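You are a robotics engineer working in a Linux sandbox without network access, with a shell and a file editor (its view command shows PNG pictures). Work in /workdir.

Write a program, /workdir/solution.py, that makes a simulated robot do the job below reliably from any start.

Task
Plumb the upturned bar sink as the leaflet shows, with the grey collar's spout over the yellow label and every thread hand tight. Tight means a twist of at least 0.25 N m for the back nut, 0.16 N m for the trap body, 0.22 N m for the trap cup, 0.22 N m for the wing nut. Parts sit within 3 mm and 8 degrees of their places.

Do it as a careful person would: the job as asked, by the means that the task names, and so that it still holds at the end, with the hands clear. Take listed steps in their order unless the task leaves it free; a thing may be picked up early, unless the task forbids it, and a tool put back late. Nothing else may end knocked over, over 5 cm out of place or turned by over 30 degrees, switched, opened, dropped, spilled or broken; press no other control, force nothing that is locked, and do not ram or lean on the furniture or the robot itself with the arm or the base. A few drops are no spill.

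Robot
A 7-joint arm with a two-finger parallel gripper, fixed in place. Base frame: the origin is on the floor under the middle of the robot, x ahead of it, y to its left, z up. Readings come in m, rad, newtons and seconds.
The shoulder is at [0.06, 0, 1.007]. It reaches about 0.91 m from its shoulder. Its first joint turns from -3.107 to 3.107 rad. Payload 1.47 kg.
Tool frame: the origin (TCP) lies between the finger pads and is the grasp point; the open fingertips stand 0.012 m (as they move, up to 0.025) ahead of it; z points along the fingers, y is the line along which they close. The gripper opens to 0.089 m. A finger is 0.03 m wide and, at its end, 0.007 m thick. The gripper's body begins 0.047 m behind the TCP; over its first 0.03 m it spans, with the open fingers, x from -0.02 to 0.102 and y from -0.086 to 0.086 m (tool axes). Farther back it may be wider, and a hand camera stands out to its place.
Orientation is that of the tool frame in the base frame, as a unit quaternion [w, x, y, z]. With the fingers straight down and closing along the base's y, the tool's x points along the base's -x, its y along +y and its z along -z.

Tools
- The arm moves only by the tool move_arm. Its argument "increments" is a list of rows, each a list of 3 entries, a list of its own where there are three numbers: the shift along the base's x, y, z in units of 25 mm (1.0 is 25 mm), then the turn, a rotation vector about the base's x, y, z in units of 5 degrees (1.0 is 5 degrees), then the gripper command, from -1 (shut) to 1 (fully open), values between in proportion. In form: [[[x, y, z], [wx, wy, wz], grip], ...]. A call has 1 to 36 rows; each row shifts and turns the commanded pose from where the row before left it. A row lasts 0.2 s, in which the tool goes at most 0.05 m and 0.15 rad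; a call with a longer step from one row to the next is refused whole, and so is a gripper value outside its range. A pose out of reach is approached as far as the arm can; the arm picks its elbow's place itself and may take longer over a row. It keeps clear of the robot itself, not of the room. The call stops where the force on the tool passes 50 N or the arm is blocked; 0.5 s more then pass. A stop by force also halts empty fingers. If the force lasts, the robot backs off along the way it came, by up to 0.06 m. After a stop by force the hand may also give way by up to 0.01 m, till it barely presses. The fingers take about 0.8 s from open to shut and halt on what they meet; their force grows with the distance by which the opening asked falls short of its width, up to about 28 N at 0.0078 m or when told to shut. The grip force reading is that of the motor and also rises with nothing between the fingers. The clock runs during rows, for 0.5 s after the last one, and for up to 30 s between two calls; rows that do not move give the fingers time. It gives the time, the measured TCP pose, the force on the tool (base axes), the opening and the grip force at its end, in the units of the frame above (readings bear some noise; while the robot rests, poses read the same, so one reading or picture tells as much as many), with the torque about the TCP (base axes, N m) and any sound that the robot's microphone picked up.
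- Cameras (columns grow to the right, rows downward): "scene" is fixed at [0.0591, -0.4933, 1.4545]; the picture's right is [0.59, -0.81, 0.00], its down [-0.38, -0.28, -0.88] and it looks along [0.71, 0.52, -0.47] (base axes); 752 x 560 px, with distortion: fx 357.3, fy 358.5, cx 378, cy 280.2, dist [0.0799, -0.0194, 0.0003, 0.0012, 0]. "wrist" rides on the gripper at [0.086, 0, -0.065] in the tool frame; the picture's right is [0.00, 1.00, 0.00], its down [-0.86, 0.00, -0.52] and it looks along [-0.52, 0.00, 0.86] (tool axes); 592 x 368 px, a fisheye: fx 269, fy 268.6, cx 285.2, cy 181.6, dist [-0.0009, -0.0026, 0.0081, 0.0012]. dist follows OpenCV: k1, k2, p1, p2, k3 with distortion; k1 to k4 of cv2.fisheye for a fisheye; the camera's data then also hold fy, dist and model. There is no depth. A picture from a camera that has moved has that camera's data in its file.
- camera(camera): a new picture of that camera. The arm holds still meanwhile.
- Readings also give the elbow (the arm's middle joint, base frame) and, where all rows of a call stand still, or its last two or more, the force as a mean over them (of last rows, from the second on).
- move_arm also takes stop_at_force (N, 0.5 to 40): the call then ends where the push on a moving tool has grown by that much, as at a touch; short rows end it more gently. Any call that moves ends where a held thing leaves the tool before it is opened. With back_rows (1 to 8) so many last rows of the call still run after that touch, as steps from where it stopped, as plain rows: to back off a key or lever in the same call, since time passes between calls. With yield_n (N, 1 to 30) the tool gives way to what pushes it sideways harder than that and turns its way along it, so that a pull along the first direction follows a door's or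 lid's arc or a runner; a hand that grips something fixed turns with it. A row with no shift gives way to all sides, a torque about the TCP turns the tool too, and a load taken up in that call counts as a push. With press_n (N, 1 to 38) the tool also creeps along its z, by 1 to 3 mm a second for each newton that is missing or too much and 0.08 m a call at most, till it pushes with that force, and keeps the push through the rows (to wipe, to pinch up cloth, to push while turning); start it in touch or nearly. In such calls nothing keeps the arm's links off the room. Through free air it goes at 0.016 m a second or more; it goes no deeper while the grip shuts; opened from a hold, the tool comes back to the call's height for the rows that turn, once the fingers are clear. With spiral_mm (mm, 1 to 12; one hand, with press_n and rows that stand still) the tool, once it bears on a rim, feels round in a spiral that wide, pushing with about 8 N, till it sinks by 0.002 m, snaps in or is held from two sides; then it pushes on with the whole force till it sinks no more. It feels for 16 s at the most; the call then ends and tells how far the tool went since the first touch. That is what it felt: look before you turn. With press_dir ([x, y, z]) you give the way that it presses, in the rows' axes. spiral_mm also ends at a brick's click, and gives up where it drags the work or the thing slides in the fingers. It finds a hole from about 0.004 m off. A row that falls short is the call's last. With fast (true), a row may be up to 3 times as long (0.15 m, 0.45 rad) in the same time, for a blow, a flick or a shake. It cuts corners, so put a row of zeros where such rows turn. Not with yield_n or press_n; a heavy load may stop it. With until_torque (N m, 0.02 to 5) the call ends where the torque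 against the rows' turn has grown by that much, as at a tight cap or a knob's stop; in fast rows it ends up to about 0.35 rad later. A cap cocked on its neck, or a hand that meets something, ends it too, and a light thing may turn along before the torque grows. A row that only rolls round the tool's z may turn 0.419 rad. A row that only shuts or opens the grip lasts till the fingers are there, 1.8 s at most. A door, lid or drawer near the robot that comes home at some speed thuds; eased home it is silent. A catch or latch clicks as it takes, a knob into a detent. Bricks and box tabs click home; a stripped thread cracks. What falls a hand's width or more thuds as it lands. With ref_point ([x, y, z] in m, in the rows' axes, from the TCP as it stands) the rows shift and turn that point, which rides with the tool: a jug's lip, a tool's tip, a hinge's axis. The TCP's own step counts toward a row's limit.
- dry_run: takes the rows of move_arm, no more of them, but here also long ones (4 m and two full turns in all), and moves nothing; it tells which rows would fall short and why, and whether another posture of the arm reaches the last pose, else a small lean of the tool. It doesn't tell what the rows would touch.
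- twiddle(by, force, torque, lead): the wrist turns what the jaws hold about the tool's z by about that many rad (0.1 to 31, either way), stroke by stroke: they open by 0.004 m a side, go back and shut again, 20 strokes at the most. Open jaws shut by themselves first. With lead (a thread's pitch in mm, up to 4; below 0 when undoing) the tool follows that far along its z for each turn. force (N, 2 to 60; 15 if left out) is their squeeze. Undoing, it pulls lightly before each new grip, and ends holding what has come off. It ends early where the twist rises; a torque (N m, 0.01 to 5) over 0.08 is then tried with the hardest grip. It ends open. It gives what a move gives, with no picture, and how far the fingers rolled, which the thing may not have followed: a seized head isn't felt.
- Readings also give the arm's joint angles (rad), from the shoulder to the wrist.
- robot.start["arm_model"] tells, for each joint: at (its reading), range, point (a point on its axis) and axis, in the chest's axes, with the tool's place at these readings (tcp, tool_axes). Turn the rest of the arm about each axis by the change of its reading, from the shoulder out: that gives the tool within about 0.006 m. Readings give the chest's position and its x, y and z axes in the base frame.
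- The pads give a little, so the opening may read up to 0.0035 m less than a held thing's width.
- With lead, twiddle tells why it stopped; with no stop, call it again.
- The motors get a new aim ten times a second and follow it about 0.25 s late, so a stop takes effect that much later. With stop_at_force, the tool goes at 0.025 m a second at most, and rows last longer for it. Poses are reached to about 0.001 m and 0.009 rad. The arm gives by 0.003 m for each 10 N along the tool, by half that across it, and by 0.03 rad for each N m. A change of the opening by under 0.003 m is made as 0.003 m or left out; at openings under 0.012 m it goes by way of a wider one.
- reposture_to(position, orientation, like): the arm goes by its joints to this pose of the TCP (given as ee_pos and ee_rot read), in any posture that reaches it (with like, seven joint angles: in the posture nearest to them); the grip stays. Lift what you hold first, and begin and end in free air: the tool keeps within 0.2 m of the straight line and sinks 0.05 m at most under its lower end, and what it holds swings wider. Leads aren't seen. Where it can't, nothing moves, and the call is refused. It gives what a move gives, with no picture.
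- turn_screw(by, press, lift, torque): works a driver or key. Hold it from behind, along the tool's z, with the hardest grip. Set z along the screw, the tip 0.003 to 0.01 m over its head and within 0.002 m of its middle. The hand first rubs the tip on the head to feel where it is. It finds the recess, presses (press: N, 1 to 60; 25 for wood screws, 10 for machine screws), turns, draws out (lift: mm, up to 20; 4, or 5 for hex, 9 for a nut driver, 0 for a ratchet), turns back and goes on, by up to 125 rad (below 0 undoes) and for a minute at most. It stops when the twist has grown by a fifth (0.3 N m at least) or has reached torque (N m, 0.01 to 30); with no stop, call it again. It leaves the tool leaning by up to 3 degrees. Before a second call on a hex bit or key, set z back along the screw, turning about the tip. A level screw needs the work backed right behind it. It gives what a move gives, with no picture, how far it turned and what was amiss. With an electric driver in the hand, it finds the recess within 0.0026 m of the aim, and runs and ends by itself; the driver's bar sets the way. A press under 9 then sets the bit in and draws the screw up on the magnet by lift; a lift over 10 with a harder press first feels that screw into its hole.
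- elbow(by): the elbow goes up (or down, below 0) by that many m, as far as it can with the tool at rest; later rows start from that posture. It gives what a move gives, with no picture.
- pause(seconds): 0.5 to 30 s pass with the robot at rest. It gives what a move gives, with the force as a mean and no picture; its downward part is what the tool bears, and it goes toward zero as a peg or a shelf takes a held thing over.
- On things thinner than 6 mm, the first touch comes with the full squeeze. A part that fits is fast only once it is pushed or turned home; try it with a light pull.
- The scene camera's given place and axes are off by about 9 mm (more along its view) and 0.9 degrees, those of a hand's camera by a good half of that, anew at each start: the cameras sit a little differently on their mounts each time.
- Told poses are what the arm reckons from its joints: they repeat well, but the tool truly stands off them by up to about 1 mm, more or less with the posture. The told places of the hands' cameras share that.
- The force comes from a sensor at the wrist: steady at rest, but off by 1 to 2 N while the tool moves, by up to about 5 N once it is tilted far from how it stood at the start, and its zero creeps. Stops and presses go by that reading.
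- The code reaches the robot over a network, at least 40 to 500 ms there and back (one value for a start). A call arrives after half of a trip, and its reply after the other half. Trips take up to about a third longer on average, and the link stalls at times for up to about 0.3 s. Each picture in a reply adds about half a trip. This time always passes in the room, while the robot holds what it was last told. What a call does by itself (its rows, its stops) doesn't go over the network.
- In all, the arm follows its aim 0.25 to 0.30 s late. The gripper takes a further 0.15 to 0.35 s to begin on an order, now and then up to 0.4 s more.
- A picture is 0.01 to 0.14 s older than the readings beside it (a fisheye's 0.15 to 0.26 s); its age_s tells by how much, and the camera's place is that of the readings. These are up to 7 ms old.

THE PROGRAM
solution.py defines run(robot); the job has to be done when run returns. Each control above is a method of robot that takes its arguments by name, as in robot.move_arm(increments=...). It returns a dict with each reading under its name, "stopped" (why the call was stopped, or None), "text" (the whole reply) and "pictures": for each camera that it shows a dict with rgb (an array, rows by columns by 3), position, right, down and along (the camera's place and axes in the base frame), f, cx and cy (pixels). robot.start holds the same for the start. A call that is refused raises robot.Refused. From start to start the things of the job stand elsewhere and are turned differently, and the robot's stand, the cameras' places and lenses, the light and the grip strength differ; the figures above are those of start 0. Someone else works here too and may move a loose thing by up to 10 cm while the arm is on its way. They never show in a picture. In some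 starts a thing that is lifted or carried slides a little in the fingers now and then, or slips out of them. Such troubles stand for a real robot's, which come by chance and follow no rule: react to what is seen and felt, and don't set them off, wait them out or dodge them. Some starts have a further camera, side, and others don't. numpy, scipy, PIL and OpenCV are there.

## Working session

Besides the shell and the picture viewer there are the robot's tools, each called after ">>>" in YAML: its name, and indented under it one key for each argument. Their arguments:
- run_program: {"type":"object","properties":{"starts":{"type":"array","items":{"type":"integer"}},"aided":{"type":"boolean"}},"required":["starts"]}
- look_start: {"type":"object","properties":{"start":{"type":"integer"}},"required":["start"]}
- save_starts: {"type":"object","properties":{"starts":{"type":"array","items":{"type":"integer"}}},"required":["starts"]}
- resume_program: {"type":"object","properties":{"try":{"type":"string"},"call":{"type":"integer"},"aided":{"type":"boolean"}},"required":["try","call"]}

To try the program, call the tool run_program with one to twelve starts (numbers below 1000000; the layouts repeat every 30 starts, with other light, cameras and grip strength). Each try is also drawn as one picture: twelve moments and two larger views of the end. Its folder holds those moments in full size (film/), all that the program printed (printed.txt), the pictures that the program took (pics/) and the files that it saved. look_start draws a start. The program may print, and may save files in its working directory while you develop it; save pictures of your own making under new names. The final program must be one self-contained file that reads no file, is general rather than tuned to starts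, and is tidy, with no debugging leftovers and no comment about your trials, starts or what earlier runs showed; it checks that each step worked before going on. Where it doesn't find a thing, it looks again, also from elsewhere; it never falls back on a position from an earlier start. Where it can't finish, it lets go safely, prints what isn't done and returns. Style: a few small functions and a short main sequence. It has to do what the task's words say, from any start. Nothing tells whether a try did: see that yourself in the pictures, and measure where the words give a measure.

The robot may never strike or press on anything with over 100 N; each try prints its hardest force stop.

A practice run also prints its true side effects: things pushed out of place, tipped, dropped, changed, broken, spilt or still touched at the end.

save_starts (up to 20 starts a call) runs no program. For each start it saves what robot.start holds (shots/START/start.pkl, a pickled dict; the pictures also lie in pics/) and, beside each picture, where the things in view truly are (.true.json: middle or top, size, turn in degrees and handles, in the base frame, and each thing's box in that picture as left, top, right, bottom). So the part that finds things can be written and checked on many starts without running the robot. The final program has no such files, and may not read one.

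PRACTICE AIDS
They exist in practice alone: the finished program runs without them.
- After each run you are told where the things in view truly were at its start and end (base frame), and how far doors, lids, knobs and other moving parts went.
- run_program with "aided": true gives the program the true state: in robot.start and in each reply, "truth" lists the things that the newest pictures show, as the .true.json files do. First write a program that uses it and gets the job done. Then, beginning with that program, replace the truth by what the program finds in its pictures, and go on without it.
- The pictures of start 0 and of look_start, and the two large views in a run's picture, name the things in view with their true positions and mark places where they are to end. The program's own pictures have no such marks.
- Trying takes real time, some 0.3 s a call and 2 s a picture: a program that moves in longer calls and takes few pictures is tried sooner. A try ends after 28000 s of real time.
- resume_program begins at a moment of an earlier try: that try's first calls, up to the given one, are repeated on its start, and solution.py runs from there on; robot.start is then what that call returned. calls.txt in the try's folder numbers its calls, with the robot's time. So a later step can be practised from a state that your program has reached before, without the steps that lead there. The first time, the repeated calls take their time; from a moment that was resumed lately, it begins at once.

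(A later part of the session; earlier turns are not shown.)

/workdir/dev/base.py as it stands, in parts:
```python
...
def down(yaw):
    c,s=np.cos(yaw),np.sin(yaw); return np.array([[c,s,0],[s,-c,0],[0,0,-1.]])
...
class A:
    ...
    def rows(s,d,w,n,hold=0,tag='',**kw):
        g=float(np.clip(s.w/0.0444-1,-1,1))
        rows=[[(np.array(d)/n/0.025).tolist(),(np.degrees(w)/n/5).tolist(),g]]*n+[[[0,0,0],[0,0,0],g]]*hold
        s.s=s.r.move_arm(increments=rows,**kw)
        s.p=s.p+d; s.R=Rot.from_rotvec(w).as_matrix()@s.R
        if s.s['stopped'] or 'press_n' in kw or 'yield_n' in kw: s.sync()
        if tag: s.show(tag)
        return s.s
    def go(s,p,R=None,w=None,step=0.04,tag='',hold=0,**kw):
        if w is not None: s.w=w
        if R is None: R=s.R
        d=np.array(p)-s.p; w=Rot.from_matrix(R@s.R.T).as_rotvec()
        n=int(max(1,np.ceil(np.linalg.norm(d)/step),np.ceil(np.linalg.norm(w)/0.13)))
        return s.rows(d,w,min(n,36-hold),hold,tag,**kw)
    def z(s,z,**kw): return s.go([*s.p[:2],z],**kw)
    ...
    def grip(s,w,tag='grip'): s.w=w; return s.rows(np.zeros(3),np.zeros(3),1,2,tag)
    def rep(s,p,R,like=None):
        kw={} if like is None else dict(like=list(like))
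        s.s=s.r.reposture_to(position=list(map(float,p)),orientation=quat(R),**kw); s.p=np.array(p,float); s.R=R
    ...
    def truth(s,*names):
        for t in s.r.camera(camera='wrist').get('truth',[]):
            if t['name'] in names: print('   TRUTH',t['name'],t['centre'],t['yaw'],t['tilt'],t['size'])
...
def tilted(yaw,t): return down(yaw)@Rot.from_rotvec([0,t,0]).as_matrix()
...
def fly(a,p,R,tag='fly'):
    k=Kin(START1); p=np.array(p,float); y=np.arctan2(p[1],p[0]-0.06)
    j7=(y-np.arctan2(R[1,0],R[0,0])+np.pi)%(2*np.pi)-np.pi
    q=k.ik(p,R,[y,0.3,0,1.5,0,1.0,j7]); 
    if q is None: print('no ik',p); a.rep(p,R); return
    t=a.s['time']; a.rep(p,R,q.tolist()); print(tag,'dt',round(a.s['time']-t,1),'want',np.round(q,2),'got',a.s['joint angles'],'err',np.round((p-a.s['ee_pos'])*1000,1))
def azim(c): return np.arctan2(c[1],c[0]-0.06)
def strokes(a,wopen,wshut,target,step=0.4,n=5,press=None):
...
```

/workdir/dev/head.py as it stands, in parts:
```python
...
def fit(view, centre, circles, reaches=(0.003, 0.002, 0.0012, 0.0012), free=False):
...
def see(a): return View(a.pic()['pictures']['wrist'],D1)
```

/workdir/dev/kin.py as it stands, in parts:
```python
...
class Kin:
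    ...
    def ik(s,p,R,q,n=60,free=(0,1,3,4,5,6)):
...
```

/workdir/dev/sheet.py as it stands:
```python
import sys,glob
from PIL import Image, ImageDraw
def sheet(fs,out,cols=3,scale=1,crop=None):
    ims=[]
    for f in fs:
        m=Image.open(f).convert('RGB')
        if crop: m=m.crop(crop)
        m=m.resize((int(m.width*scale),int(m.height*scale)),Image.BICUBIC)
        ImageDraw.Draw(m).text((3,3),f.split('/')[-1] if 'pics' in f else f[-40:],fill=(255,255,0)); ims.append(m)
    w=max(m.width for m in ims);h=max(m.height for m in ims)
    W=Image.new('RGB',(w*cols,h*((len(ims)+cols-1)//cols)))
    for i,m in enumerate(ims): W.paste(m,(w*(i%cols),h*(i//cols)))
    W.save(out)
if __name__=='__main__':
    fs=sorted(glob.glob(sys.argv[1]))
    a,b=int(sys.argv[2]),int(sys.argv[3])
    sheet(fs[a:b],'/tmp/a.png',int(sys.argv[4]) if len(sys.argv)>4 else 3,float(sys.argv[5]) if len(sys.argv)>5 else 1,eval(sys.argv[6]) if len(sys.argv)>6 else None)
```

View /tmp/a.png

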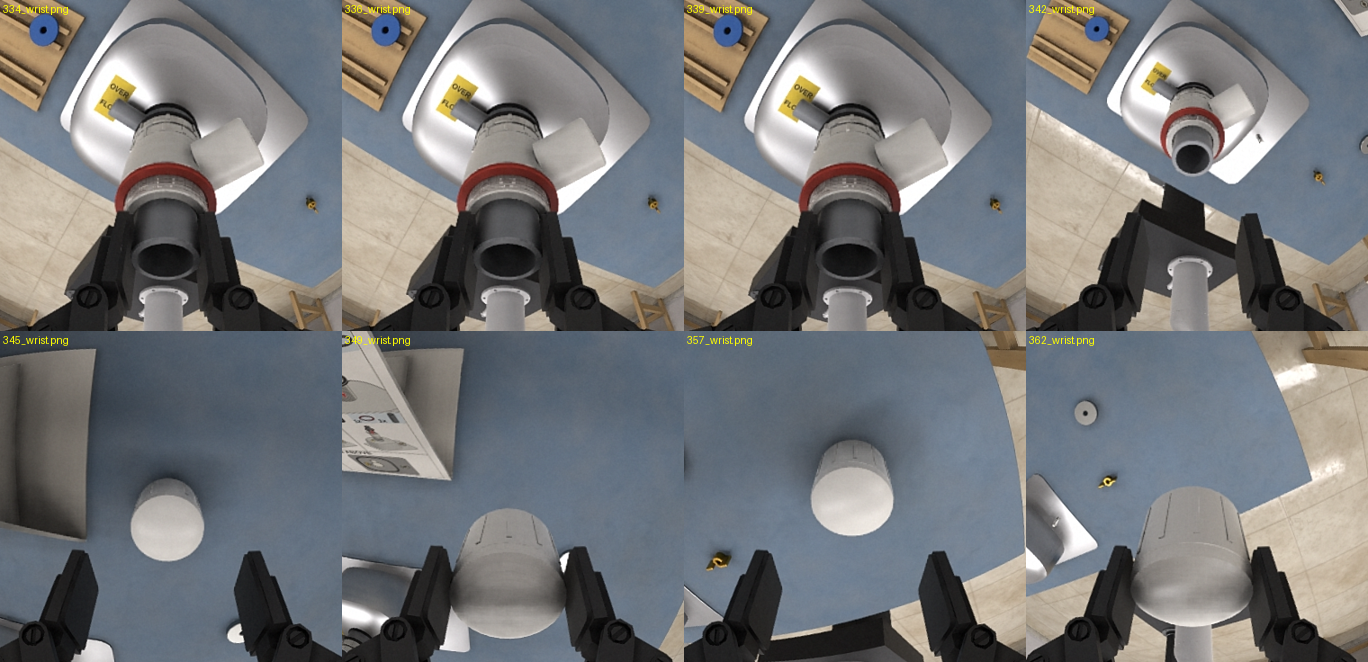

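```bash
cd /workdir; cat dev/head.py > solution.py; cat >> solution.py <<'E'
def run(robot):
    a=A(robot,w=0.045)
    neck=np.array([0.4722,0.2718]); R=down(2.0)
    fly(a,[*(neck-0.05*R[:2,0]),1.08],R); a.z(1.07,hold=2); fit(see(a),neck,[(0.0159,0.9815),(0.0128,0.9815)],free=True)
    a.go([*(neck+0.0037*R[:2,0]),1.06]); a.z(1.03,step=0.01); a.z(0.99,step=0.003,stop_at_force=3,tag='down'); a.truth('trap cup')
    a.rows(O,O,3,0,'spiral',press_n=8,spiral_mm=3); a.truth('trap cup','bar sink')
    a.rows(O,-Z*0.6,3,0,'turn',press_n=4); a.truth('trap cup')
    a.grip(0.068); a.go([*neck,a.p[2]])
    strokes(a,0.068,0.045,0.3,step=0.3)
    a.grip(0.07); a.z(1.1); a.truth('trap cup','trap body','bar sink','red seal','dip tube')
E
sed -i 's/T=a.s\[.torque.\]\[2\]; st=step if T<0.07 else 0.1/T=a.s["torque"][2]; st=step if T<0.07 and not slow else 0.05; slow=slow or T>=0.07/; s/^    tot=0$/    tot=0; slow=False/' solution.py dev/base.py
```

```text
(no output)
```

>>> resume_program:
  try: "026_start1"
  call: 305
  aided: true

```text
start 1: the program ran to its end; ended at 615 s after 90 calls; force stops 0; side effects: none; picture: runs/027_start1/film.png
truly, at the start (base frame, m): bar sink middle [0.474, 0.238, 0.818], turned -89.0 degrees; black gasket middle [0.402, 0.537, 0.758], turned -91.0 degrees; overflow collar middle [0.52, 0.653, 0.749], turned -38.0 degrees; black gasket middle [0.4, 0.461, 0.758], turned -91.0 degrees; dip tube middle [0.329, 0.042, 0.777], turned -28.0 degrees; red seal middle [0.478, 0.535, 0.758], turned -91.0 degrees; blue washer middle [0.476, 0.459, 0.758], turned -91.0 degrees; clamp disc middle [0.608, -0.094, 0.744], turned -147.0 degrees; back nut middle [0.41, 0.627, 0.746], turned -99.0 degrees; trap body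 middle [0.653, 0.155, 0.765], turned -93.0 degrees; trap cup middle [0.782, 0.008, 0.768], turned 150.0 degrees; wing nut middle [0.479, -0.048, 0.75], turned 82.0 degrees
truly, at the end (base frame, m): bar sink middle [0.468, 0.239, 0.818], turned -91.0 degrees; black gasket middle [0.47, 0.274, 0.842], turned -137.0 degrees; overflow collar middle [0.469, 0.287, 0.854], turned -91.0 degrees; black gasket middle [0.47, 0.274, 0.865], turned 179.0 degrees; red seal middle [0.469, 0.273, 0.942], turned -149.0 degrees; blue washer middle [0.476, 0.459, 0.758], turned -91.0 degrees; clamp disc middle [0.608, -0.094, 0.744], turned -147.0 degrees; back nut middle [0.469, 0.274, 0.874], turned -12.0 degrees; trap body middle [0.484, 0.268, 0.919], turned -112.0 degrees; trap cup middle [0.469, 0.274, 0.973], turned -43.0 degrees; wing nut middle [0.479, -0.048, 0.75], turned 82.0 degrees; seal rest middle [0.439, 0.498, 0.748], turned -91.0 degrees
3, 0.1] T=[-0.05, 0.06, -0.01] o=0.0576 g=28.2 j7=-1.398 stopped in row 8: the force on the tool changed by as much as was asked; the commanded pose now lies
   TRUTH trap cup [0.472, 0.272, 0.982] -40.0 0 [0.058, 0.058, 0.057]
spiral t=518.5 p=[0.4683, 0.2757, 1.0099] yaw=1.965 F=[0.5, -8.6, 8.3] T=[-0.24, -0.09, 0.02] o=0.0576 g=28.0 j7=-1.356  mean force: [1.33, 0.06, 7.19] the tool went since the first touch: [-0.0025, 0.0009, -0.0009]
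   TRUTH bar sink [0.469, 0.238, 0.818] -91.0 0 [0.3, 0.23, 0.156]
   TRUTH trap cup [0.47, 0.273, 0.982] -42.0 0 [0.058, 0.058, 0.057]
turn t=520.2 p=[0.4698, 0.2765, 1.0097] yaw=1.387 F=[4.4, -5.9, 3.2] T=[-0.13, -0.21, 0.05] o=0.0576 g=27.3 j7=-0.777 
   TRUTH trap cup [0.469, 0.273, 0.982] -76.0 0 [0.058, 0.058, 0.057]
grip t=522.6 p=[0.4699, 0.2763, 1.0097] yaw=1.387 F=[0.0, 0.4, -0.4] T=[-0.05, -0.02, 0.0] o=0.0676 g=0.0 j7=-0.778  mean force: [0.15, 0.32, -0.31]
0.01 0.3:0.03 0.6:0.03 0.9:0.02 1.2:0.03 1.5:0.04 1.8:0.04 2.1:0.04 2.4:0.04 2.7:0.04 3.0:0.04 3.3:0.03 3.6:0.03 3.9:0.02 4.2:0.02 4.5:0.03 4.8:0.03 5.1:0.03 5.4:0.03
stroke t=545.9 p=[0.4691, 0.2729, 1.0049] yaw=-2.090 F=[0.2, -4.4, 0.4] T=[-0.26, -0.1, 0.03] o=0.0576 g=27.1 j7=2.693 
-0.01 5.7:0.03 6.0:0.02 6.3:0.04 6.6:0.03 6.9:0.03 7.2:0.04 7.5:0.04 7.8:0.03 8.1:0.04 8.4:0.03 8.7:0.04 9.0:0.03 9.3:0.03 9.6:0.03 9.9:0.03 10.2:0.04 10.5:0.03 10.8:0.03
stroke t=571.0 p=[0.4692, 0.2731, 1.003] yaw=-2.108 F=[-0.1, -5.0, 0.2] T=[-0.04, -0.01, 0.03] o=0.058 g=27.6 j7=2.71 
-0.01 11.1:0.03 11.4:0.03 11.7:0.04 12.0:0.04 12.3:0.04 12.6:0.03 12.9:0.03 13.2:0.04 13.5:0.03 13.8:0.04 14.1:0.02 14.4:0.04 14.7:0.03 15.0:0.03 15.3:0.03 15.6:0.02 15.9:0.04 16.2:0.04
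stroke t=595.6 p=[0.4689, 0.2731, 1.0011] yaw=-2.097 F=[-0.7, -5.0, 0.3] T=[0.02, -0.02, 0.04] o=0.0576 g=27.6 j7=2.698 
0.01 16.5:0.04 16.8:0.03 17.1:0.03 17.4:0.02 17.7:0.03 18.0:0.03 18.3:0.29 18.4:0.43
stroke t=611.1 p=[0.4699, 0.2749, 1.001] yaw=1.165 F=[2.6, -1.3, -0.6] T=[-0.07, -0.01, 0.43] o=0.0576 g=27.5 j7=-0.559 
grip t=612.9 p=[0.468, 0.2761, 1.0007] yaw=1.155 F=[0.1, 0.0, -0.4] T=[0.0, 0.0, 0.0] o=0.0704 g=0.1 j7=-0.546  mean force: [0.93, -0.04, -0.6]
   TRUTH bar sink [0.468, 0.239, 0.818] -91.0 0 [0.3, 0.23, 0.156]
   TRUTH dip tube [0.47, 0.274, 0.944] -4.0 0 [0.032, 0.032, 0.075]
   TRUTH red seal [0.469, 0.273, 0.942] -149.0 0 [0.058, 0.058, 0.004]
   TRUTH trap body [0.484, 0.268, 0.919] -112.0 0 [0.057, 0.089, 0.074]
   TRUTH trap cup [0.469, 0.274, 0.973] -43.0 0 [0.058, 0.058, 0.057]
```

```bash
cd /workdir; head -9 runs/027_start1/printed.txt | cut -c1-420; tail -1 runs/027_start1/calls.txt; python3 dev/sheet.py 'runs/027_start1/pics/*wrist.png' -5 600 5 0.9 '(100,0,480,368)'
```

```text
fly dt 2.8 want [ 0.48  0.04  0.    1.68  0.    1.43 -1.52] got [0.328, 0.035, 0.155, 1.677, -0.002, 1.429, -1.511] err [ 0.5 -0.3  0.3]
   fit [0.4717 0.2716] D [np.float64(25.5), np.float64(25.5)] q 1.0
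down t=500.9 p=[0.4708, 0.2749, 1.0107] yaw=1.997 F=[0.7, 0.3, 0.1] T=[-0.05, 0.06, -0.01] o=0.0576 g=28.2 j7=-1.398 stopped in row 8: the force on the tool changed by as much as was asked; the commanded pose now lies
   TRUTH trap cup [0.472, 0.272, 0.982] -40.0 0 [0.058, 0.058, 0.057]
spiral t=518.5 p=[0.4683, 0.2757, 1.0099] yaw=1.965 F=[0.5, -8.6, 8.3] T=[-0.24, -0.09, 0.02] o=0.0576 g=28.0 j7=-1.356  mean force: [1.33, 0.06, 7.19] the tool went since the first touch: [-0.0025, 0.0009, -0.0009]
   TRUTH bar sink [0.469, 0.238, 0.818] -91.0 0 [0.3, 0.23, 0.156]
   TRUTH trap cup [0.47, 0.273, 0.982] -42.0 0 [0.058, 0.058, 0.057]
turn t=520.2 p=[0.4698, 0.2765, 1.0097] yaw=1.387 F=[4.4, -5.9, 3.2] T=[-0.13, -0.21, 0.05] o=0.0576 g=27.3 j7=-0.777 
   TRUTH trap cup [0.469, 0.273, 0.982] -76.0 0 [0.058, 0.058, 0.057]
395 614.4 s camera
```

View /tmp/a.png

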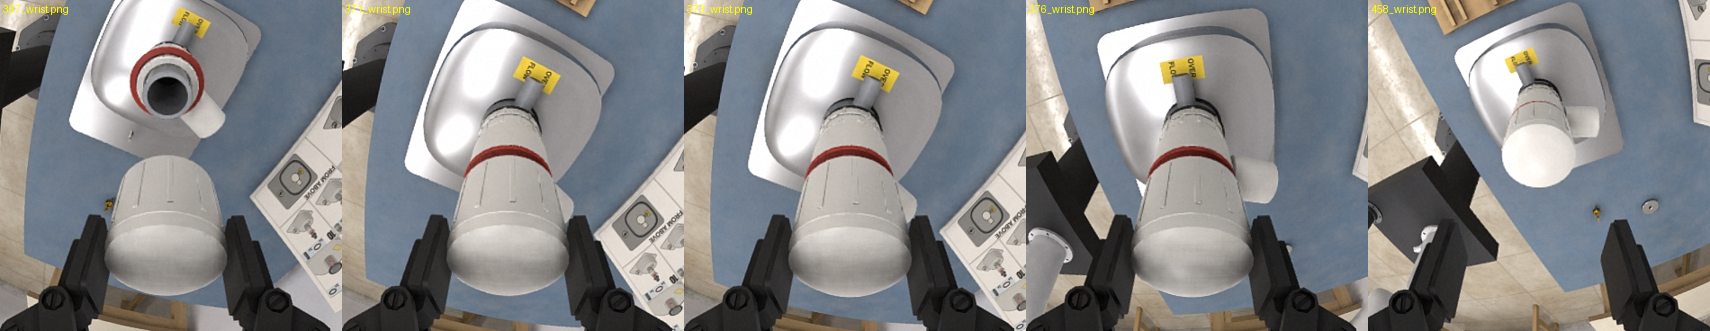

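```bash
cd /workdir; cat dev/kin.py dev/base.py | sed 's/Kin(START1)/Kin(a.r.start)/' > solution.py; cat >> solution.py <<'E'
import pickle
def run(robot):
    a=A(robot); out=dict(start={k:v for k,v in robot.start.items() if k!='pictures'},survey=[],calib=[]); truth={}
    def shot(key):
        r=robot.camera(camera='wrist'); out[key].append(r)
        for t in r.get('truth',[]): truth[t['name']]=t
    def go(p,R):
        k=Kin(robot.start); y=azim(p); j7=(y-np.arctan2(R[1,0],R[0,0])+np.pi)%(2*np.pi)-np.pi
        q=k.ik(np.array(p),R,[y,0.3,0,1.5,0,1.0,j7]); a.rep(p,R,q.tolist()); a.rows(O,O,1)
    for r,t,az in ((.45,0,-25),(.45,0,15),(.45,0,55),(.62,31,56),(.62,31,28),(.62,31,0),(.62,31,-30)):
        y=np.radians(az); go([0.06+r*np.cos(y),r*np.sin(y),1.03],tilted(y,np.radians(t))); shot('survey')
    s=truth['bar sink']; y=np.radians(s['yaw']); tail=np.array(s['centre'][:2])-0.035*np.array([np.cos(y),np.sin(y)]); y=azim(tail)
    go([*tail,1.02],down(y))
    for dy,dx,dl,z in ((0,-0.05,0,1.0),(-2,0,0.06,1.0),(-2,0,0,0.945),(0,0,0,0.945),(2,0,0,0.945),(2,0,-0.06,1.0)):
        R=down(y+dy); go([*(tail+R[:2,0]*dx+R[:2,1]*dl),z],R); shot('calib')
    pickle.dump(out,open('data.pkl','wb'))
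E
```

```text
(no output)
```

>>> run_program:
  starts: [30,32,33,37,38,41,45,47,51,55,58,59]
  aided: true

```text
start 30: the program ran to its end; ended at 46 s after 41 calls; force stops 0; side effects: none; picture: runs/028_start30/film.png
truly, at the start (base frame, m): bar sink middle [0.669, 0.109, 0.818], turned 85.0 degrees; black gasket middle [0.462, 0.439, 0.758], turned -86.0 degrees; overflow collar middle [0.688, 0.331, 0.749], turned -160.0 degrees; black gasket middle [0.467, 0.363, 0.758], turned -86.0 degrees; dip tube middle [0.599, -0.135, 0.777], turned 4.0 degrees; red seal middle [0.537, 0.445, 0.758], turned -86.0 degrees; blue washer middle [0.543, 0.369, 0.758], turned -86.0 degrees; clamp disc middle [0.66, -0.232, 0.744], turned -144.0 degrees; back nut middle [0.677, 0.454, 0.746], turned 168.0 degrees; trap body middle [0.706, -0.113, 0.765], turned 11.0 degrees; trap cup middle [0.507, -0.146, 0.768], turned 95.0 degrees; wing nut middle [0.483, -0.233, 0.75], turned 23.0 degrees; seal rest middle [0.502, 0.404, 0.748], turned -86.0 degrees
truly, at the end (base frame, m): bar sink middle [0.669, 0.109, 0.818], turned 85.0 degrees; black gasket middle [0.462, 0.439, 0.758], turned -86.0 degrees; overflow collar middle [0.688, 0.331, 0.749], turned -160.0 degrees; black gasket middle [0.467, 0.363, 0.758], turned -86.0 degrees; dip tube middle [0.599, -0.135, 0.777], turned 4.0 degrees; red seal middle [0.537, 0.445, 0.758], turned -86.0 degrees; blue washer middle [0.543, 0.369, 0.758], turned -86.0 degrees; clamp disc middle [0.66, -0.232, 0.744], turned -144.0 degrees; back nut middle [0.677, 0.454, 0.746], turned 168.0 degrees; trap body middle [0.706, -0.113, 0.765], turned 11.0 degrees; trap cup middle [0.507, -0.146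, 0.768], turned 95.0 degrees; wing nut middle [0.483, -0.233, 0.75], turned 23.0 degrees; waste leaflet middle [0.971, 0.126, 0.873], turned -104.0 degrees

start 32: the program ran to its end; ended at 45 s after 41 calls; force stops 0; side effects: none; picture: runs/028_start32/film.png
truly, at the start (base frame, m): bar sink middle [0.501, 0.09, 0.818], turned 87.0 degrees; black gasket middle [0.408, 0.419, 0.758], turned -102.0 degrees; overflow collar middle [0.541, 0.532, 0.749], turned -22.0 degrees; black gasket middle [0.392, 0.345, 0.758], turned -102.0 degrees; dip tube middle [0.334, -0.092, 0.777], turned 163.0 degrees; red seal middle [0.482, 0.404, 0.758], turned -102.0 degrees; blue washer middle [0.467, 0.329, 0.758], turned -102.0 degrees; clamp disc middle [0.392, -0.16, 0.744], turned 9.0 degrees; back nut middle [0.575, 0.403, 0.746], turned -177.0 degrees; trap body middle [0.495, -0.285, 0.765], turned -48.0 degrees; trap cup middle [0.498, -0.154, 0.768], turned 141.0 degrees; wing nut middle [0.329, 0.22, 0.75], turned 54.0 degrees; seal rest middle [0.437, 0.374, 0.748], turned -102.0 degrees
truly, at the end (base frame, m): bar sink middle [0.501, 0.09, 0.818], turned 87.0 degrees; black gasket middle [0.408, 0.419, 0.758], turned -102.0 degrees; overflow collar middle [0.541, 0.532, 0.749], turned -22.0 degrees; black gasket middle [0.392, 0.345, 0.758], turned -102.0 degrees; dip tube middle [0.334, -0.092, 0.777], turned 163.0 degrees; red seal middle [0.482, 0.404, 0.758], turned -102.0 degrees; blue washer middle [0.467, 0.329, 0.758], turned -102.0 degrees; clamp disc middle [0.392, -0.16, 0.744], turned 9.0 degrees; back nut middle [0.575, 0.403, 0.746], turned -177.0 degrees; trap body middle [0.495, -0.285, 0.765], turned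 -48.0 degrees; trap cup middle [0.498, -0.154, 0.768], turned 141.0 degrees; wing nut middle [0.329, 0.22, 0.75], turned 54.0 degrees; waste leaflet middle [0.772, 0.156, 0.873], turned -94.0 degrees; seal rest middle [0.437, 0.374, 0.748], turned -102.0 degrees

start 33: the program ran to its end; ended at 48 s after 41 calls; force stops 0; side effects: none; picture: runs/028_start33/film.png
truly, at the start (base frame, m): bar sink middle [0.527, 0.145, 0.818], turned -90.0 degrees; black gasket middle [0.437, 0.473, 0.758], turned -116.0 degrees; overflow collar middle [0.708, 0.349, 0.749], turned -48.0 degrees; black gasket middle [0.404, 0.405, 0.758], turned -116.0 degrees; dip tube middle [0.56, -0.072, 0.777], turned -10.0 degrees; red seal middle [0.505, 0.44, 0.758], turned -116.0 degrees; blue washer middle [0.473, 0.372, 0.758], turned -116.0 degrees; clamp disc middle [0.724, -0.095, 0.744], turned 132.0 degrees; back nut middle [0.35, 0.249, 0.746], turned 161.0 degrees; trap body middle [0.733, 0.086, 0.765], turned 14.0 degrees; trap cup middle [0.457, -0.198, 0.768], turned 111.0 degrees; wing nut middle [0.355, 0.078, 0.75], turned -19.0 degrees
truly, at the end (base frame, m): bar sink middle [0.527, 0.145, 0.818], turned -90.0 degrees; black gasket middle [0.437, 0.473, 0.758], turned -116.0 degrees; overflow collar middle [0.708, 0.349, 0.749], turned -48.0 degrees; black gasket middle [0.404, 0.405, 0.758], turned -116.0 degrees; dip tube middle [0.56, -0.072, 0.777], turned -10.0 degrees; red seal middle [0.505, 0.44, 0.758], turned -116.0 degrees; blue washer middle [0.473, 0.372, 0.758], turned -116.0 degrees; clamp disc middle [0.724, -0.095, 0.744], turned 132.0 degrees; back nut middle [0.35, 0.249, 0.746], turned 161.0 degrees;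 trap body middle [0.733, 0.086, 0.765], turned 14.0 degrees; trap cup middle [0.457, -0.198, 0.768], turned 111.0 degrees; wing nut middle [0.355, 0.078, 0.75], turned -19.0 degrees; seal rest middle [0.455, 0.423, 0.748], turned -116.0 degrees

start 37: the program ran to its end; ended at 51 s after 41 calls; force stops 0; side effects: none; picture: runs/028_start37/film.png
truly, at the start (base frame, m): bar sink middle [0.546, 0.181, 0.818], turned -2.0 degrees; black gasket middle [0.395, 0.435, 0.758], turned -92.0 degrees; overflow collar middle [0.615, 0.513, 0.749], turned -114.0 degrees; black gasket middle [0.393, 0.359, 0.758], turned -92.0 degrees; dip tube middle [0.502, -0.013, 0.777], turned -2.0 degrees; red seal middle [0.471, 0.433, 0.758], turned -92.0 degrees; blue washer middle [0.469, 0.357, 0.758], turned -92.0 degrees; clamp disc middle [0.345, 0.07, 0.744], turned 172.0 degrees; back nut middle [0.489, 0.544, 0.746], turned 178.0 degrees; trap body middle [0.493, -0.112, 0.765], turned 169.0 degrees; trap cup middle [0.586, -0.245, 0.768], turned 27.0 degrees; wing nut middle [0.697, -0.092, 0.75], turned -59.0 degrees; seal rest middle [0.432, 0.396, 0.748], turned -92.0 degrees
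truly, at the end (base frame, m): bar sink middle [0.546, 0.181, 0.818], turned -2.0 degrees; black gasket middle [0.395, 0.435, 0.758], turned -92.0 degrees; overflow collar middle [0.615, 0.513, 0.749], turned -114.0 degrees; black gasket middle [0.393, 0.359, 0.758], turned -92.0 degrees; dip tube middle [0.502, -0.013, 0.777], turned -2.0 degrees; red seal middle [0.471, 0.433, 0.758], turned -92.0 degrees; blue washer middle [0.469, 0.357, 0.758], turned -92.0 degrees; clamp disc middle [0.345, 0.07, 0.744], turned 172.0 degrees; back nut middle [0.489, 0.544, 0.746], turned 178.0 degrees; trap body middle [0.493, -0.112, 0.765], turned 169.0 degrees; trap cup middle [0.586, -0.245, 0.768], turned 27.0 degrees; wing nut middle [0.697, -0.092, 0.75], turned -59.0 degrees; seal rest middle [0.432, 0.396, 0.748], turned -92.0 degrees; waste leaflet middle [0.859, 0.249, 0.873], turned -91.0 degrees

start 38: the program ran to its end; ended at 50 s after 41 calls; force stops 0; side effects: none; picture: runs/028_start38/film.png
truly, at the start (base frame, m): bar sink middle [0.454, 0.063, 0.818], turned -167.0 degrees; black gasket middle [0.376, 0.346, 0.758], turned -73.0 degrees; overflow collar middle [0.632, 0.299, 0.749], turned 40.0 degrees; black gasket middle [0.399, 0.273, 0.758], turned -73.0 degrees; dip tube middle [0.696, -0.173, 0.777], turned -43.0 degrees; red seal middle [0.449, 0.369, 0.758], turned -73.0 degrees; blue washer middle [0.471, 0.296, 0.758], turned -73.0 degrees; clamp disc middle [0.679, 0.008, 0.744], turned -151.0 degrees; back nut middle [0.715, 0.448, 0.746], turned -3.0 degrees; trap body middle [0.458, -0.172, 0.765], turned -108.0 degrees; trap cup middle [0.574, -0.154, 0.768], turned 168.0 degrees; wing nut middle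 [0.535, -0.288, 0.75], turned 146.0 degrees; seal rest middle [0.424, 0.321, 0.748], turned -73.0 degrees
truly, at the end (base frame, m): bar sink middle [0.454, 0.063, 0.818], turned -167.0 degrees; black gasket middle [0.376, 0.346, 0.758], turned -73.0 degrees; overflow collar middle [0.632, 0.299, 0.749], turned 40.0 degrees; black gasket middle [0.399, 0.273, 0.758], turned -73.0 degrees; dip tube middle [0.696, -0.173, 0.777], turned -43.0 degrees; red seal middle [0.449, 0.369, 0.758], turned -73.0 degrees; blue washer middle [0.471, 0.296, 0.758], turned -73.0 degrees; clamp disc middle [0.679, 0.008, 0.744], turned -151.0 degrees; back nut middle [0.715, 0.448, 0.746], turned -3.0 degrees; trap body middle [0.458, -0.172, 0.765], turned -108.0 degrees; trap cup middle [0.574, -0.154, 0.768], turned 168.0 degrees; wing nut middle [0.535, -0.288, 0.75], turned 146.0 degrees; seal rest middle [0.424, 0.321, 0.748], turned -73.0 degrees

start 41: the program ran to its end; ended at 46 s after 41 calls; force stops 0; side effects: none; picture: runs/028_start41/film.png
truly, at the start (base frame, m): bar sink middle [0.532, 0.154, 0.818], turned -87.0 degrees; black gasket middle [0.485, 0.478, 0.758], turned -85.0 degrees; overflow collar middle [0.736, 0.042, 0.749], turned -61.0 degrees; black gasket middle [0.491, 0.402, 0.758], turned -85.0 degrees; dip tube middle [0.676, -0.066, 0.777], turned 176.0 degrees; red seal middle [0.561, 0.484, 0.758], turned -85.0 degrees; blue washer middle [0.567, 0.408, 0.758], turned -85.0 degrees; clamp disc middle [0.597, -0.052, 0.744], turned 131.0 degrees; back nut middle [0.728, 0.357, 0.746], turned 176.0 degrees; trap body middle [0.404, -0.079, 0.765], turned -95.0 degrees; trap cup middle [0.391, -0.204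, 0.768], turned -100.0 degrees; wing nut middle [0.463, -0.267, 0.75], turned -107.0 degrees
truly, at the end (base frame, m): bar sink middle [0.532, 0.154, 0.818], turned -87.0 degrees; black gasket middle [0.485, 0.478, 0.758], turned -85.0 degrees; overflow collar middle [0.736, 0.042, 0.749], turned -61.0 degrees; black gasket middle [0.491, 0.402, 0.758], turned -85.0 degrees; dip tube middle [0.676, -0.066, 0.777], turned 176.0 degrees; red seal middle [0.561, 0.484, 0.758], turned -85.0 degrees; blue washer middle [0.567, 0.408, 0.758], turned -85.0 degrees; clamp disc middle [0.597, -0.052, 0.744], turned 131.0 degrees; back nut middle [0.728, 0.357, 0.746], turned 176.0 degrees; trap body middle [0.404, -0.079, 0.765], turned -95.0 degrees; trap cup middle [0.391, -0.204, 0.768], turned -100.0 degrees; wing nut middle [0.463, -0.267, 0.75], turned -107.0 degrees; seal rest middle [0.526, 0.443, 0.748], turned -85.0 degrees

start 45: the program ran to its end; ended at 43 s after 41 calls; force stops 0; side effects: none; picture: runs/028_start45/film.png
truly, at the start (base frame, m): bar sink middle [0.513, 0.097, 0.818], turned -93.0 degrees; black gasket middle [0.506, 0.398, 0.758], turned -91.0 degrees; overflow collar middle [0.751, 0.256, 0.749], turned -171.0 degrees; black gasket middle [0.504, 0.322, 0.758], turned -91.0 degrees; dip tube middle [0.684, 0.032, 0.777], turned -122.0 degrees; red seal middle [0.582, 0.397, 0.758], turned -91.0 degrees; blue washer middle [0.58, 0.321, 0.758], turned -91.0 degrees; clamp disc middle [0.73, 0.165, 0.744], turned -34.0 degrees; back nut middle [0.732, 0.426, 0.746], turned 62.0 degrees; trap body middle [0.559, -0.365, 0.765], turned -19.0 degrees; trap cup middle [0.66, -0.162, 0.768], turned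 65.0 degrees; wing nut middle [0.715, -0.048, 0.75], turned -75.0 degrees; seal rest middle [0.543, 0.359, 0.748], turned -91.0 degrees
truly, at the end (base frame, m): bar sink middle [0.513, 0.097, 0.818], turned -93.0 degrees; black gasket middle [0.506, 0.398, 0.758], turned -91.0 degrees; overflow collar middle [0.751, 0.256, 0.749], turned -171.0 degrees; black gasket middle [0.504, 0.322, 0.758], turned -91.0 degrees; dip tube middle [0.684, 0.032, 0.777], turned -122.0 degrees; red seal middle [0.582, 0.397, 0.758], turned -91.0 degrees; blue washer middle [0.58, 0.321, 0.758], turned -91.0 degrees; clamp disc middle [0.73, 0.165, 0.744], turned -34.0 degrees; back nut middle [0.732, 0.426, 0.746], turned 62.0 degrees; trap body middle [0.559, -0.365, 0.765], turned -19.0 degrees; trap cup middle [0.66, -0.162, 0.768], turned 65.0 degrees; wing nut middle [0.715, -0.048, 0.75], turned -75.0 degrees; seal rest middle [0.543, 0.359, 0.748], turned -91.0 degrees

start 47: the program ran to its end; ended at 45 s after 41 calls; force stops 0; side effects: none; picture: runs/028_start47/film.png
truly, at the start (base frame, m): bar sink middle [0.52, 0.091, 0.818], turned -180.0 degrees; black gasket middle [0.338, 0.356, 0.758], turned -87.0 degrees; overflow collar middle [0.407, 0.509, 0.749], turned -159.0 degrees; black gasket middle [0.342, 0.28, 0.758], turned -87.0 degrees; dip tube middle [0.544, -0.208, 0.777], turned 106.0 degrees; red seal middle [0.414, 0.36, 0.758], turned -87.0 degrees; blue washer middle [0.418, 0.284, 0.758], turned -87.0 degrees; clamp disc middle [0.354, -0.148, 0.744], turned 142.0 degrees; back nut middle [0.618, 0.477, 0.746], turned -169.0 degrees; trap body middle [0.699, -0.186, 0.765], turned -106.0 degrees; trap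 cup middle [0.499, -0.1, 0.768], turned -21.0 degrees; wing nut middle [0.421, -0.149, 0.75], turned 157.0 degrees
truly, at the end (base frame, m): bar sink middle [0.52, 0.091, 0.818], turned -180.0 degrees; black gasket middle [0.338, 0.356, 0.758], turned -87.0 degrees; overflow collar middle [0.407, 0.509, 0.749], turned -159.0 degrees; black gasket middle [0.342, 0.28, 0.758], turned -87.0 degrees; dip tube middle [0.544, -0.208, 0.777], turned 106.0 degrees; red seal middle [0.414, 0.36, 0.758], turned -87.0 degrees; blue washer middle [0.418, 0.284, 0.758], turned -87.0 degrees; clamp disc middle [0.354, -0.148, 0.744], turned 142.0 degrees; back nut middle [0.618, 0.477, 0.746], turned -169.0 degrees; trap body middle [0.699, -0.186, 0.765], turned -106.0 degrees; trap cup middle [0.499, -0.1, 0.768], turned -21.0 degrees; wing nut middle [0.421, -0.149, 0.75], turned 157.0 degrees; seal rest middle [0.378, 0.32, 0.748], turned -87.0 degrees; waste leaflet middle [0.858, 0.174, 0.873], turned -108.0 degrees

start 51: the program ran to its end; ended at 43 s after 41 calls; force stops 0; side effects: none; picture: runs/028_start51/film.png
truly, at the start (base frame, m): bar sink middle [0.623, 0.105, 0.818], turned 6.0 degrees; black gasket middle [0.513, 0.384, 0.758], turned -93.0 degrees; overflow collar middle [0.723, 0.516, 0.749], turned 148.0 degrees; black gasket middle [0.509, 0.308, 0.758], turned -93.0 degrees; dip tube middle [0.841, -0.117, 0.777], turned -134.0 degrees; red seal middle [0.589, 0.38, 0.758], turned -93.0 degrees; blue washer middle [0.585, 0.304, 0.758], turned -93.0 degrees; clamp disc middle [0.49, -0.174, 0.744], turned 163.0 degrees; back nut middle [0.687, 0.385, 0.746], turned -69.0 degrees; trap body middle [0.594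, -0.142, 0.765], turned -100.0 degrees; trap cup middle [0.627, -0.315, 0.768], turned 64.0 degrees; wing nut middle [0.686, -0.076, 0.75], turned 173.0 degrees
truly, at the end (base frame, m): bar sink middle [0.623, 0.105, 0.818], turned 6.0 degrees; black gasket middle [0.513, 0.384, 0.758], turned -93.0 degrees; overflow collar middle [0.723, 0.516, 0.749], turned 148.0 degrees; black gasket middle [0.509, 0.308, 0.758], turned -93.0 degrees; dip tube middle [0.841, -0.117, 0.777], turned -134.0 degrees; red seal middle [0.589, 0.38, 0.758], turned -93.0 degrees; blue washer middle [0.585, 0.304, 0.758], turned -93.0 degrees; clamp disc middle [0.49, -0.174, 0.744], turned 163.0 degrees; back nut middle [0.687, 0.385, 0.746], turned -69.0 degrees; trap body middle [0.594, -0.142, 0.765], turned -100.0 degrees; trap cup middle [0.627, -0.315, 0.768], turned 64.0 degrees; wing nut middle [0.686, -0.076, 0.75], turned 173.0 degrees; seal rest middle [0.549, 0.344, 0.748], turned -93.0 degrees

start 55: the program ran to its end; ended at 49 s after 41 calls; force stops 0; side effects: none; picture: runs/028_start55/film.png
truly, at the start (base frame, m): bar sink middle [0.577, 0.195, 0.818], turned -90.0 degrees; black gasket middle [0.519, 0.479, 0.758], turned -70.0 degrees; overflow collar middle [0.775, 0.223, 0.749], turned 85.0 degrees; black gasket middle [0.544, 0.408, 0.758], turned -70.0 degrees; dip tube middle [0.75, 0.092, 0.777], turned 147.0 degrees; red seal middle [0.59, 0.505, 0.758], turned -70.0 degrees; blue washer middle [0.616, 0.434, 0.758], turned -70.0 degrees; clamp disc middle [0.525, -0.127, 0.744], turned -19.0 degrees; back nut middle [0.754, 0.366, 0.746], turned -127.0 degrees; trap body middle [0.715, -0.087, 0.765], turned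 81.0 degrees; trap cup middle [0.5, -0.007, 0.768], turned 94.0 degrees; wing nut middle [0.588, -0.037, 0.75], turned 134.0 degrees
truly, at the end (base frame, m): bar sink middle [0.577, 0.195, 0.818], turned -90.0 degrees; black gasket middle [0.519, 0.479, 0.758], turned -70.0 degrees; overflow collar middle [0.775, 0.223, 0.749], turned 85.0 degrees; black gasket middle [0.544, 0.408, 0.758], turned -70.0 degrees; dip tube middle [0.75, 0.092, 0.777], turned 147.0 degrees; red seal middle [0.59, 0.505, 0.758], turned -70.0 degrees; blue washer middle [0.616, 0.434, 0.758], turned -70.0 degrees; clamp disc middle [0.525, -0.127, 0.744], turned -19.0 degrees; back nut middle [0.754, 0.366, 0.746], turned -127.0 degrees; trap body middle [0.715, -0.087, 0.765], turned 81.0 degrees; trap cup middle [0.5, -0.007, 0.768], turned 94.0 degrees; wing nut middle [0.588, -0.037, 0.75], turned 134.0 degrees; seal rest middle [0.567, 0.457, 0.748], turned -70.0 degrees

start 58: the program ran to its end; ended at 52 s after 41 calls; force stops 0; side effects: none; picture: runs/028_start58/film.png
truly, at the start (base frame, m): bar sink middle [0.587, 0.123, 0.818], turned -91.0 degrees; black gasket middle [0.53, 0.493, 0.758], turned -107.0 degrees; overflow collar middle [0.781, 0.04, 0.749], turned -112.0 degrees; black gasket middle [0.508, 0.421, 0.758], turned -107.0 degrees; dip tube middle [0.41, 0.033, 0.777], turned 149.0 degrees; red seal middle [0.603, 0.472, 0.758], turned -107.0 degrees; blue washer middle [0.581, 0.399, 0.758], turned -107.0 degrees; clamp disc middle [0.618, -0.22, 0.744], turned 143.0 degrees; back nut middle [0.798, 0.266, 0.746], turned 141.0 degrees; trap body middle [0.465, -0.166, 0.765], turned 119.0 degrees; trap cup middle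 [0.772, -0.073, 0.768], turned 47.0 degrees; wing nut middle [0.488, -0.065, 0.75], turned 2.0 degrees
truly, at the end (base frame, m): bar sink middle [0.587, 0.123, 0.818], turned -91.0 degrees; black gasket middle [0.53, 0.493, 0.758], turned -107.0 degrees; overflow collar middle [0.781, 0.04, 0.749], turned -112.0 degrees; black gasket middle [0.508, 0.421, 0.758], turned -107.0 degrees; dip tube middle [0.41, 0.033, 0.777], turned 149.0 degrees; red seal middle [0.603, 0.472, 0.758], turned -107.0 degrees; blue washer middle [0.581, 0.399, 0.758], turned -107.0 degrees; clamp disc middle [0.618, -0.22, 0.744], turned 143.0 degrees; back nut middle [0.798, 0.266, 0.746], turned 141.0 degrees; trap body middle [0.465, -0.166, 0.765], turned 119.0 degrees; trap cup middle [0.772, -0.073, 0.768], turned 47.0 degrees; wing nut middle [0.488, -0.065, 0.75], turned 2.0 degrees; seal rest middle [0.556, 0.446, 0.748], turned -107.0 degrees

start 59: the program ran to its end; ended at 46 s after 41 calls; force stops 0; side effects: none; picture: runs/028_start59/film.png
truly, at the start (base frame, m): bar sink middle [0.577, 0.095, 0.818], turned -90.0 degrees; black gasket middle [0.507, 0.413, 0.758], turned -98.0 degrees; overflow collar middle [0.802, 0.403, 0.749], turned 172.0 degrees; black gasket middle [0.497, 0.338, 0.758], turned -98.0 degrees; dip tube middle [0.449, -0.151, 0.777], turned 167.0 degrees; red seal middle [0.582, 0.403, 0.758], turned -98.0 degrees; blue washer middle [0.572, 0.328, 0.758], turned -98.0 degrees; clamp disc middle [0.602, -0.21, 0.744], turned -152.0 degrees; back nut middle [0.799, 0.19, 0.746], turned -49.0 degrees; trap body middle [0.774, 0.01, 0.765], turned 103.0 degrees; trap cup middle [0.687, -0.218, 0.768],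 turned -81.0 degrees; wing nut middle [0.418, 0.153, 0.75], turned 129.0 degrees; seal rest middle [0.54, 0.371, 0.748], turned -98.0 degrees
truly, at the end (base frame, m): bar sink middle [0.577, 0.095, 0.818], turned -90.0 degrees; black gasket middle [0.507, 0.413, 0.758], turned -98.0 degrees; overflow collar middle [0.802, 0.403, 0.749], turned 172.0 degrees; black gasket middle [0.497, 0.338, 0.758], turned -98.0 degrees; dip tube middle [0.449, -0.151, 0.777], turned 167.0 degrees; red seal middle [0.582, 0.403, 0.758], turned -98.0 degrees; blue washer middle [0.572, 0.328, 0.758], turned -98.0 degrees; clamp disc middle [0.602, -0.21, 0.744], turned -152.0 degrees; back nut middle [0.799, 0.19, 0.746], turned -49.0 degrees; trap body middle [0.774, 0.01, 0.765], turned 103.0 degrees; trap cup middle [0.687, -0.218, 0.768], turned -81.0 degrees; wing nut middle [0.418, 0.153, 0.75], turned 129.0 degrees; seal rest middle [0.54, 0.371, 0.748], turned -98.0 degrees
```

```bash
cd /workdir; ls runs | tail -13; ls runs/028_*
```

```text
027_start1
028_start30
028_start32
028_start33
028_start37
028_start38
028_start41
028_start45
028_start47
028_start51
028_start55
028_start58
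028_start59
runs/028_start30:
calls.txt
data.pkl
film
film.png
pics
printed.txt
solution.py

runs/028_start32:
calls.txt
data.pkl
film
film.png
pics
printed.txt
solution.py

runs/028_start33:
calls.txt
data.pkl
film
film.png
pics
printed.txt
solution.py

runs/028_start37:
calls.txt
data.pkl
film
film.png
pics
printed.txt
solution.py

runs/028_start38:
calls.txt
data.pkl
film
film.png
pics
printed.txt
solution.py

runs/028_start41:
calls.txt
data.pkl
film
film.png
pics
printed.txt
solution.py

runs/028_start45:
calls.txt
data.pkl
film
film.png
pics
printed.txt
solution.py

runs/028_start47:
calls.txt
data.pkl
film
film.png
pics
printed.txt
solution.py

runs/028_start51:
calls.txt
data.pkl
film
film.png
pics
printed.txt
solution.py

runs/028_start55:
calls.txt
data.pkl
film
film.png
pics
printed.txt
solution.py

runs/028_start58:
calls.txt
data.pkl
film
film.png
pics
printed.txt
solution.py

runs/028_start59:
calls.txt
data.pkl
film
film.png
pics
printed.txt
solution.py
```

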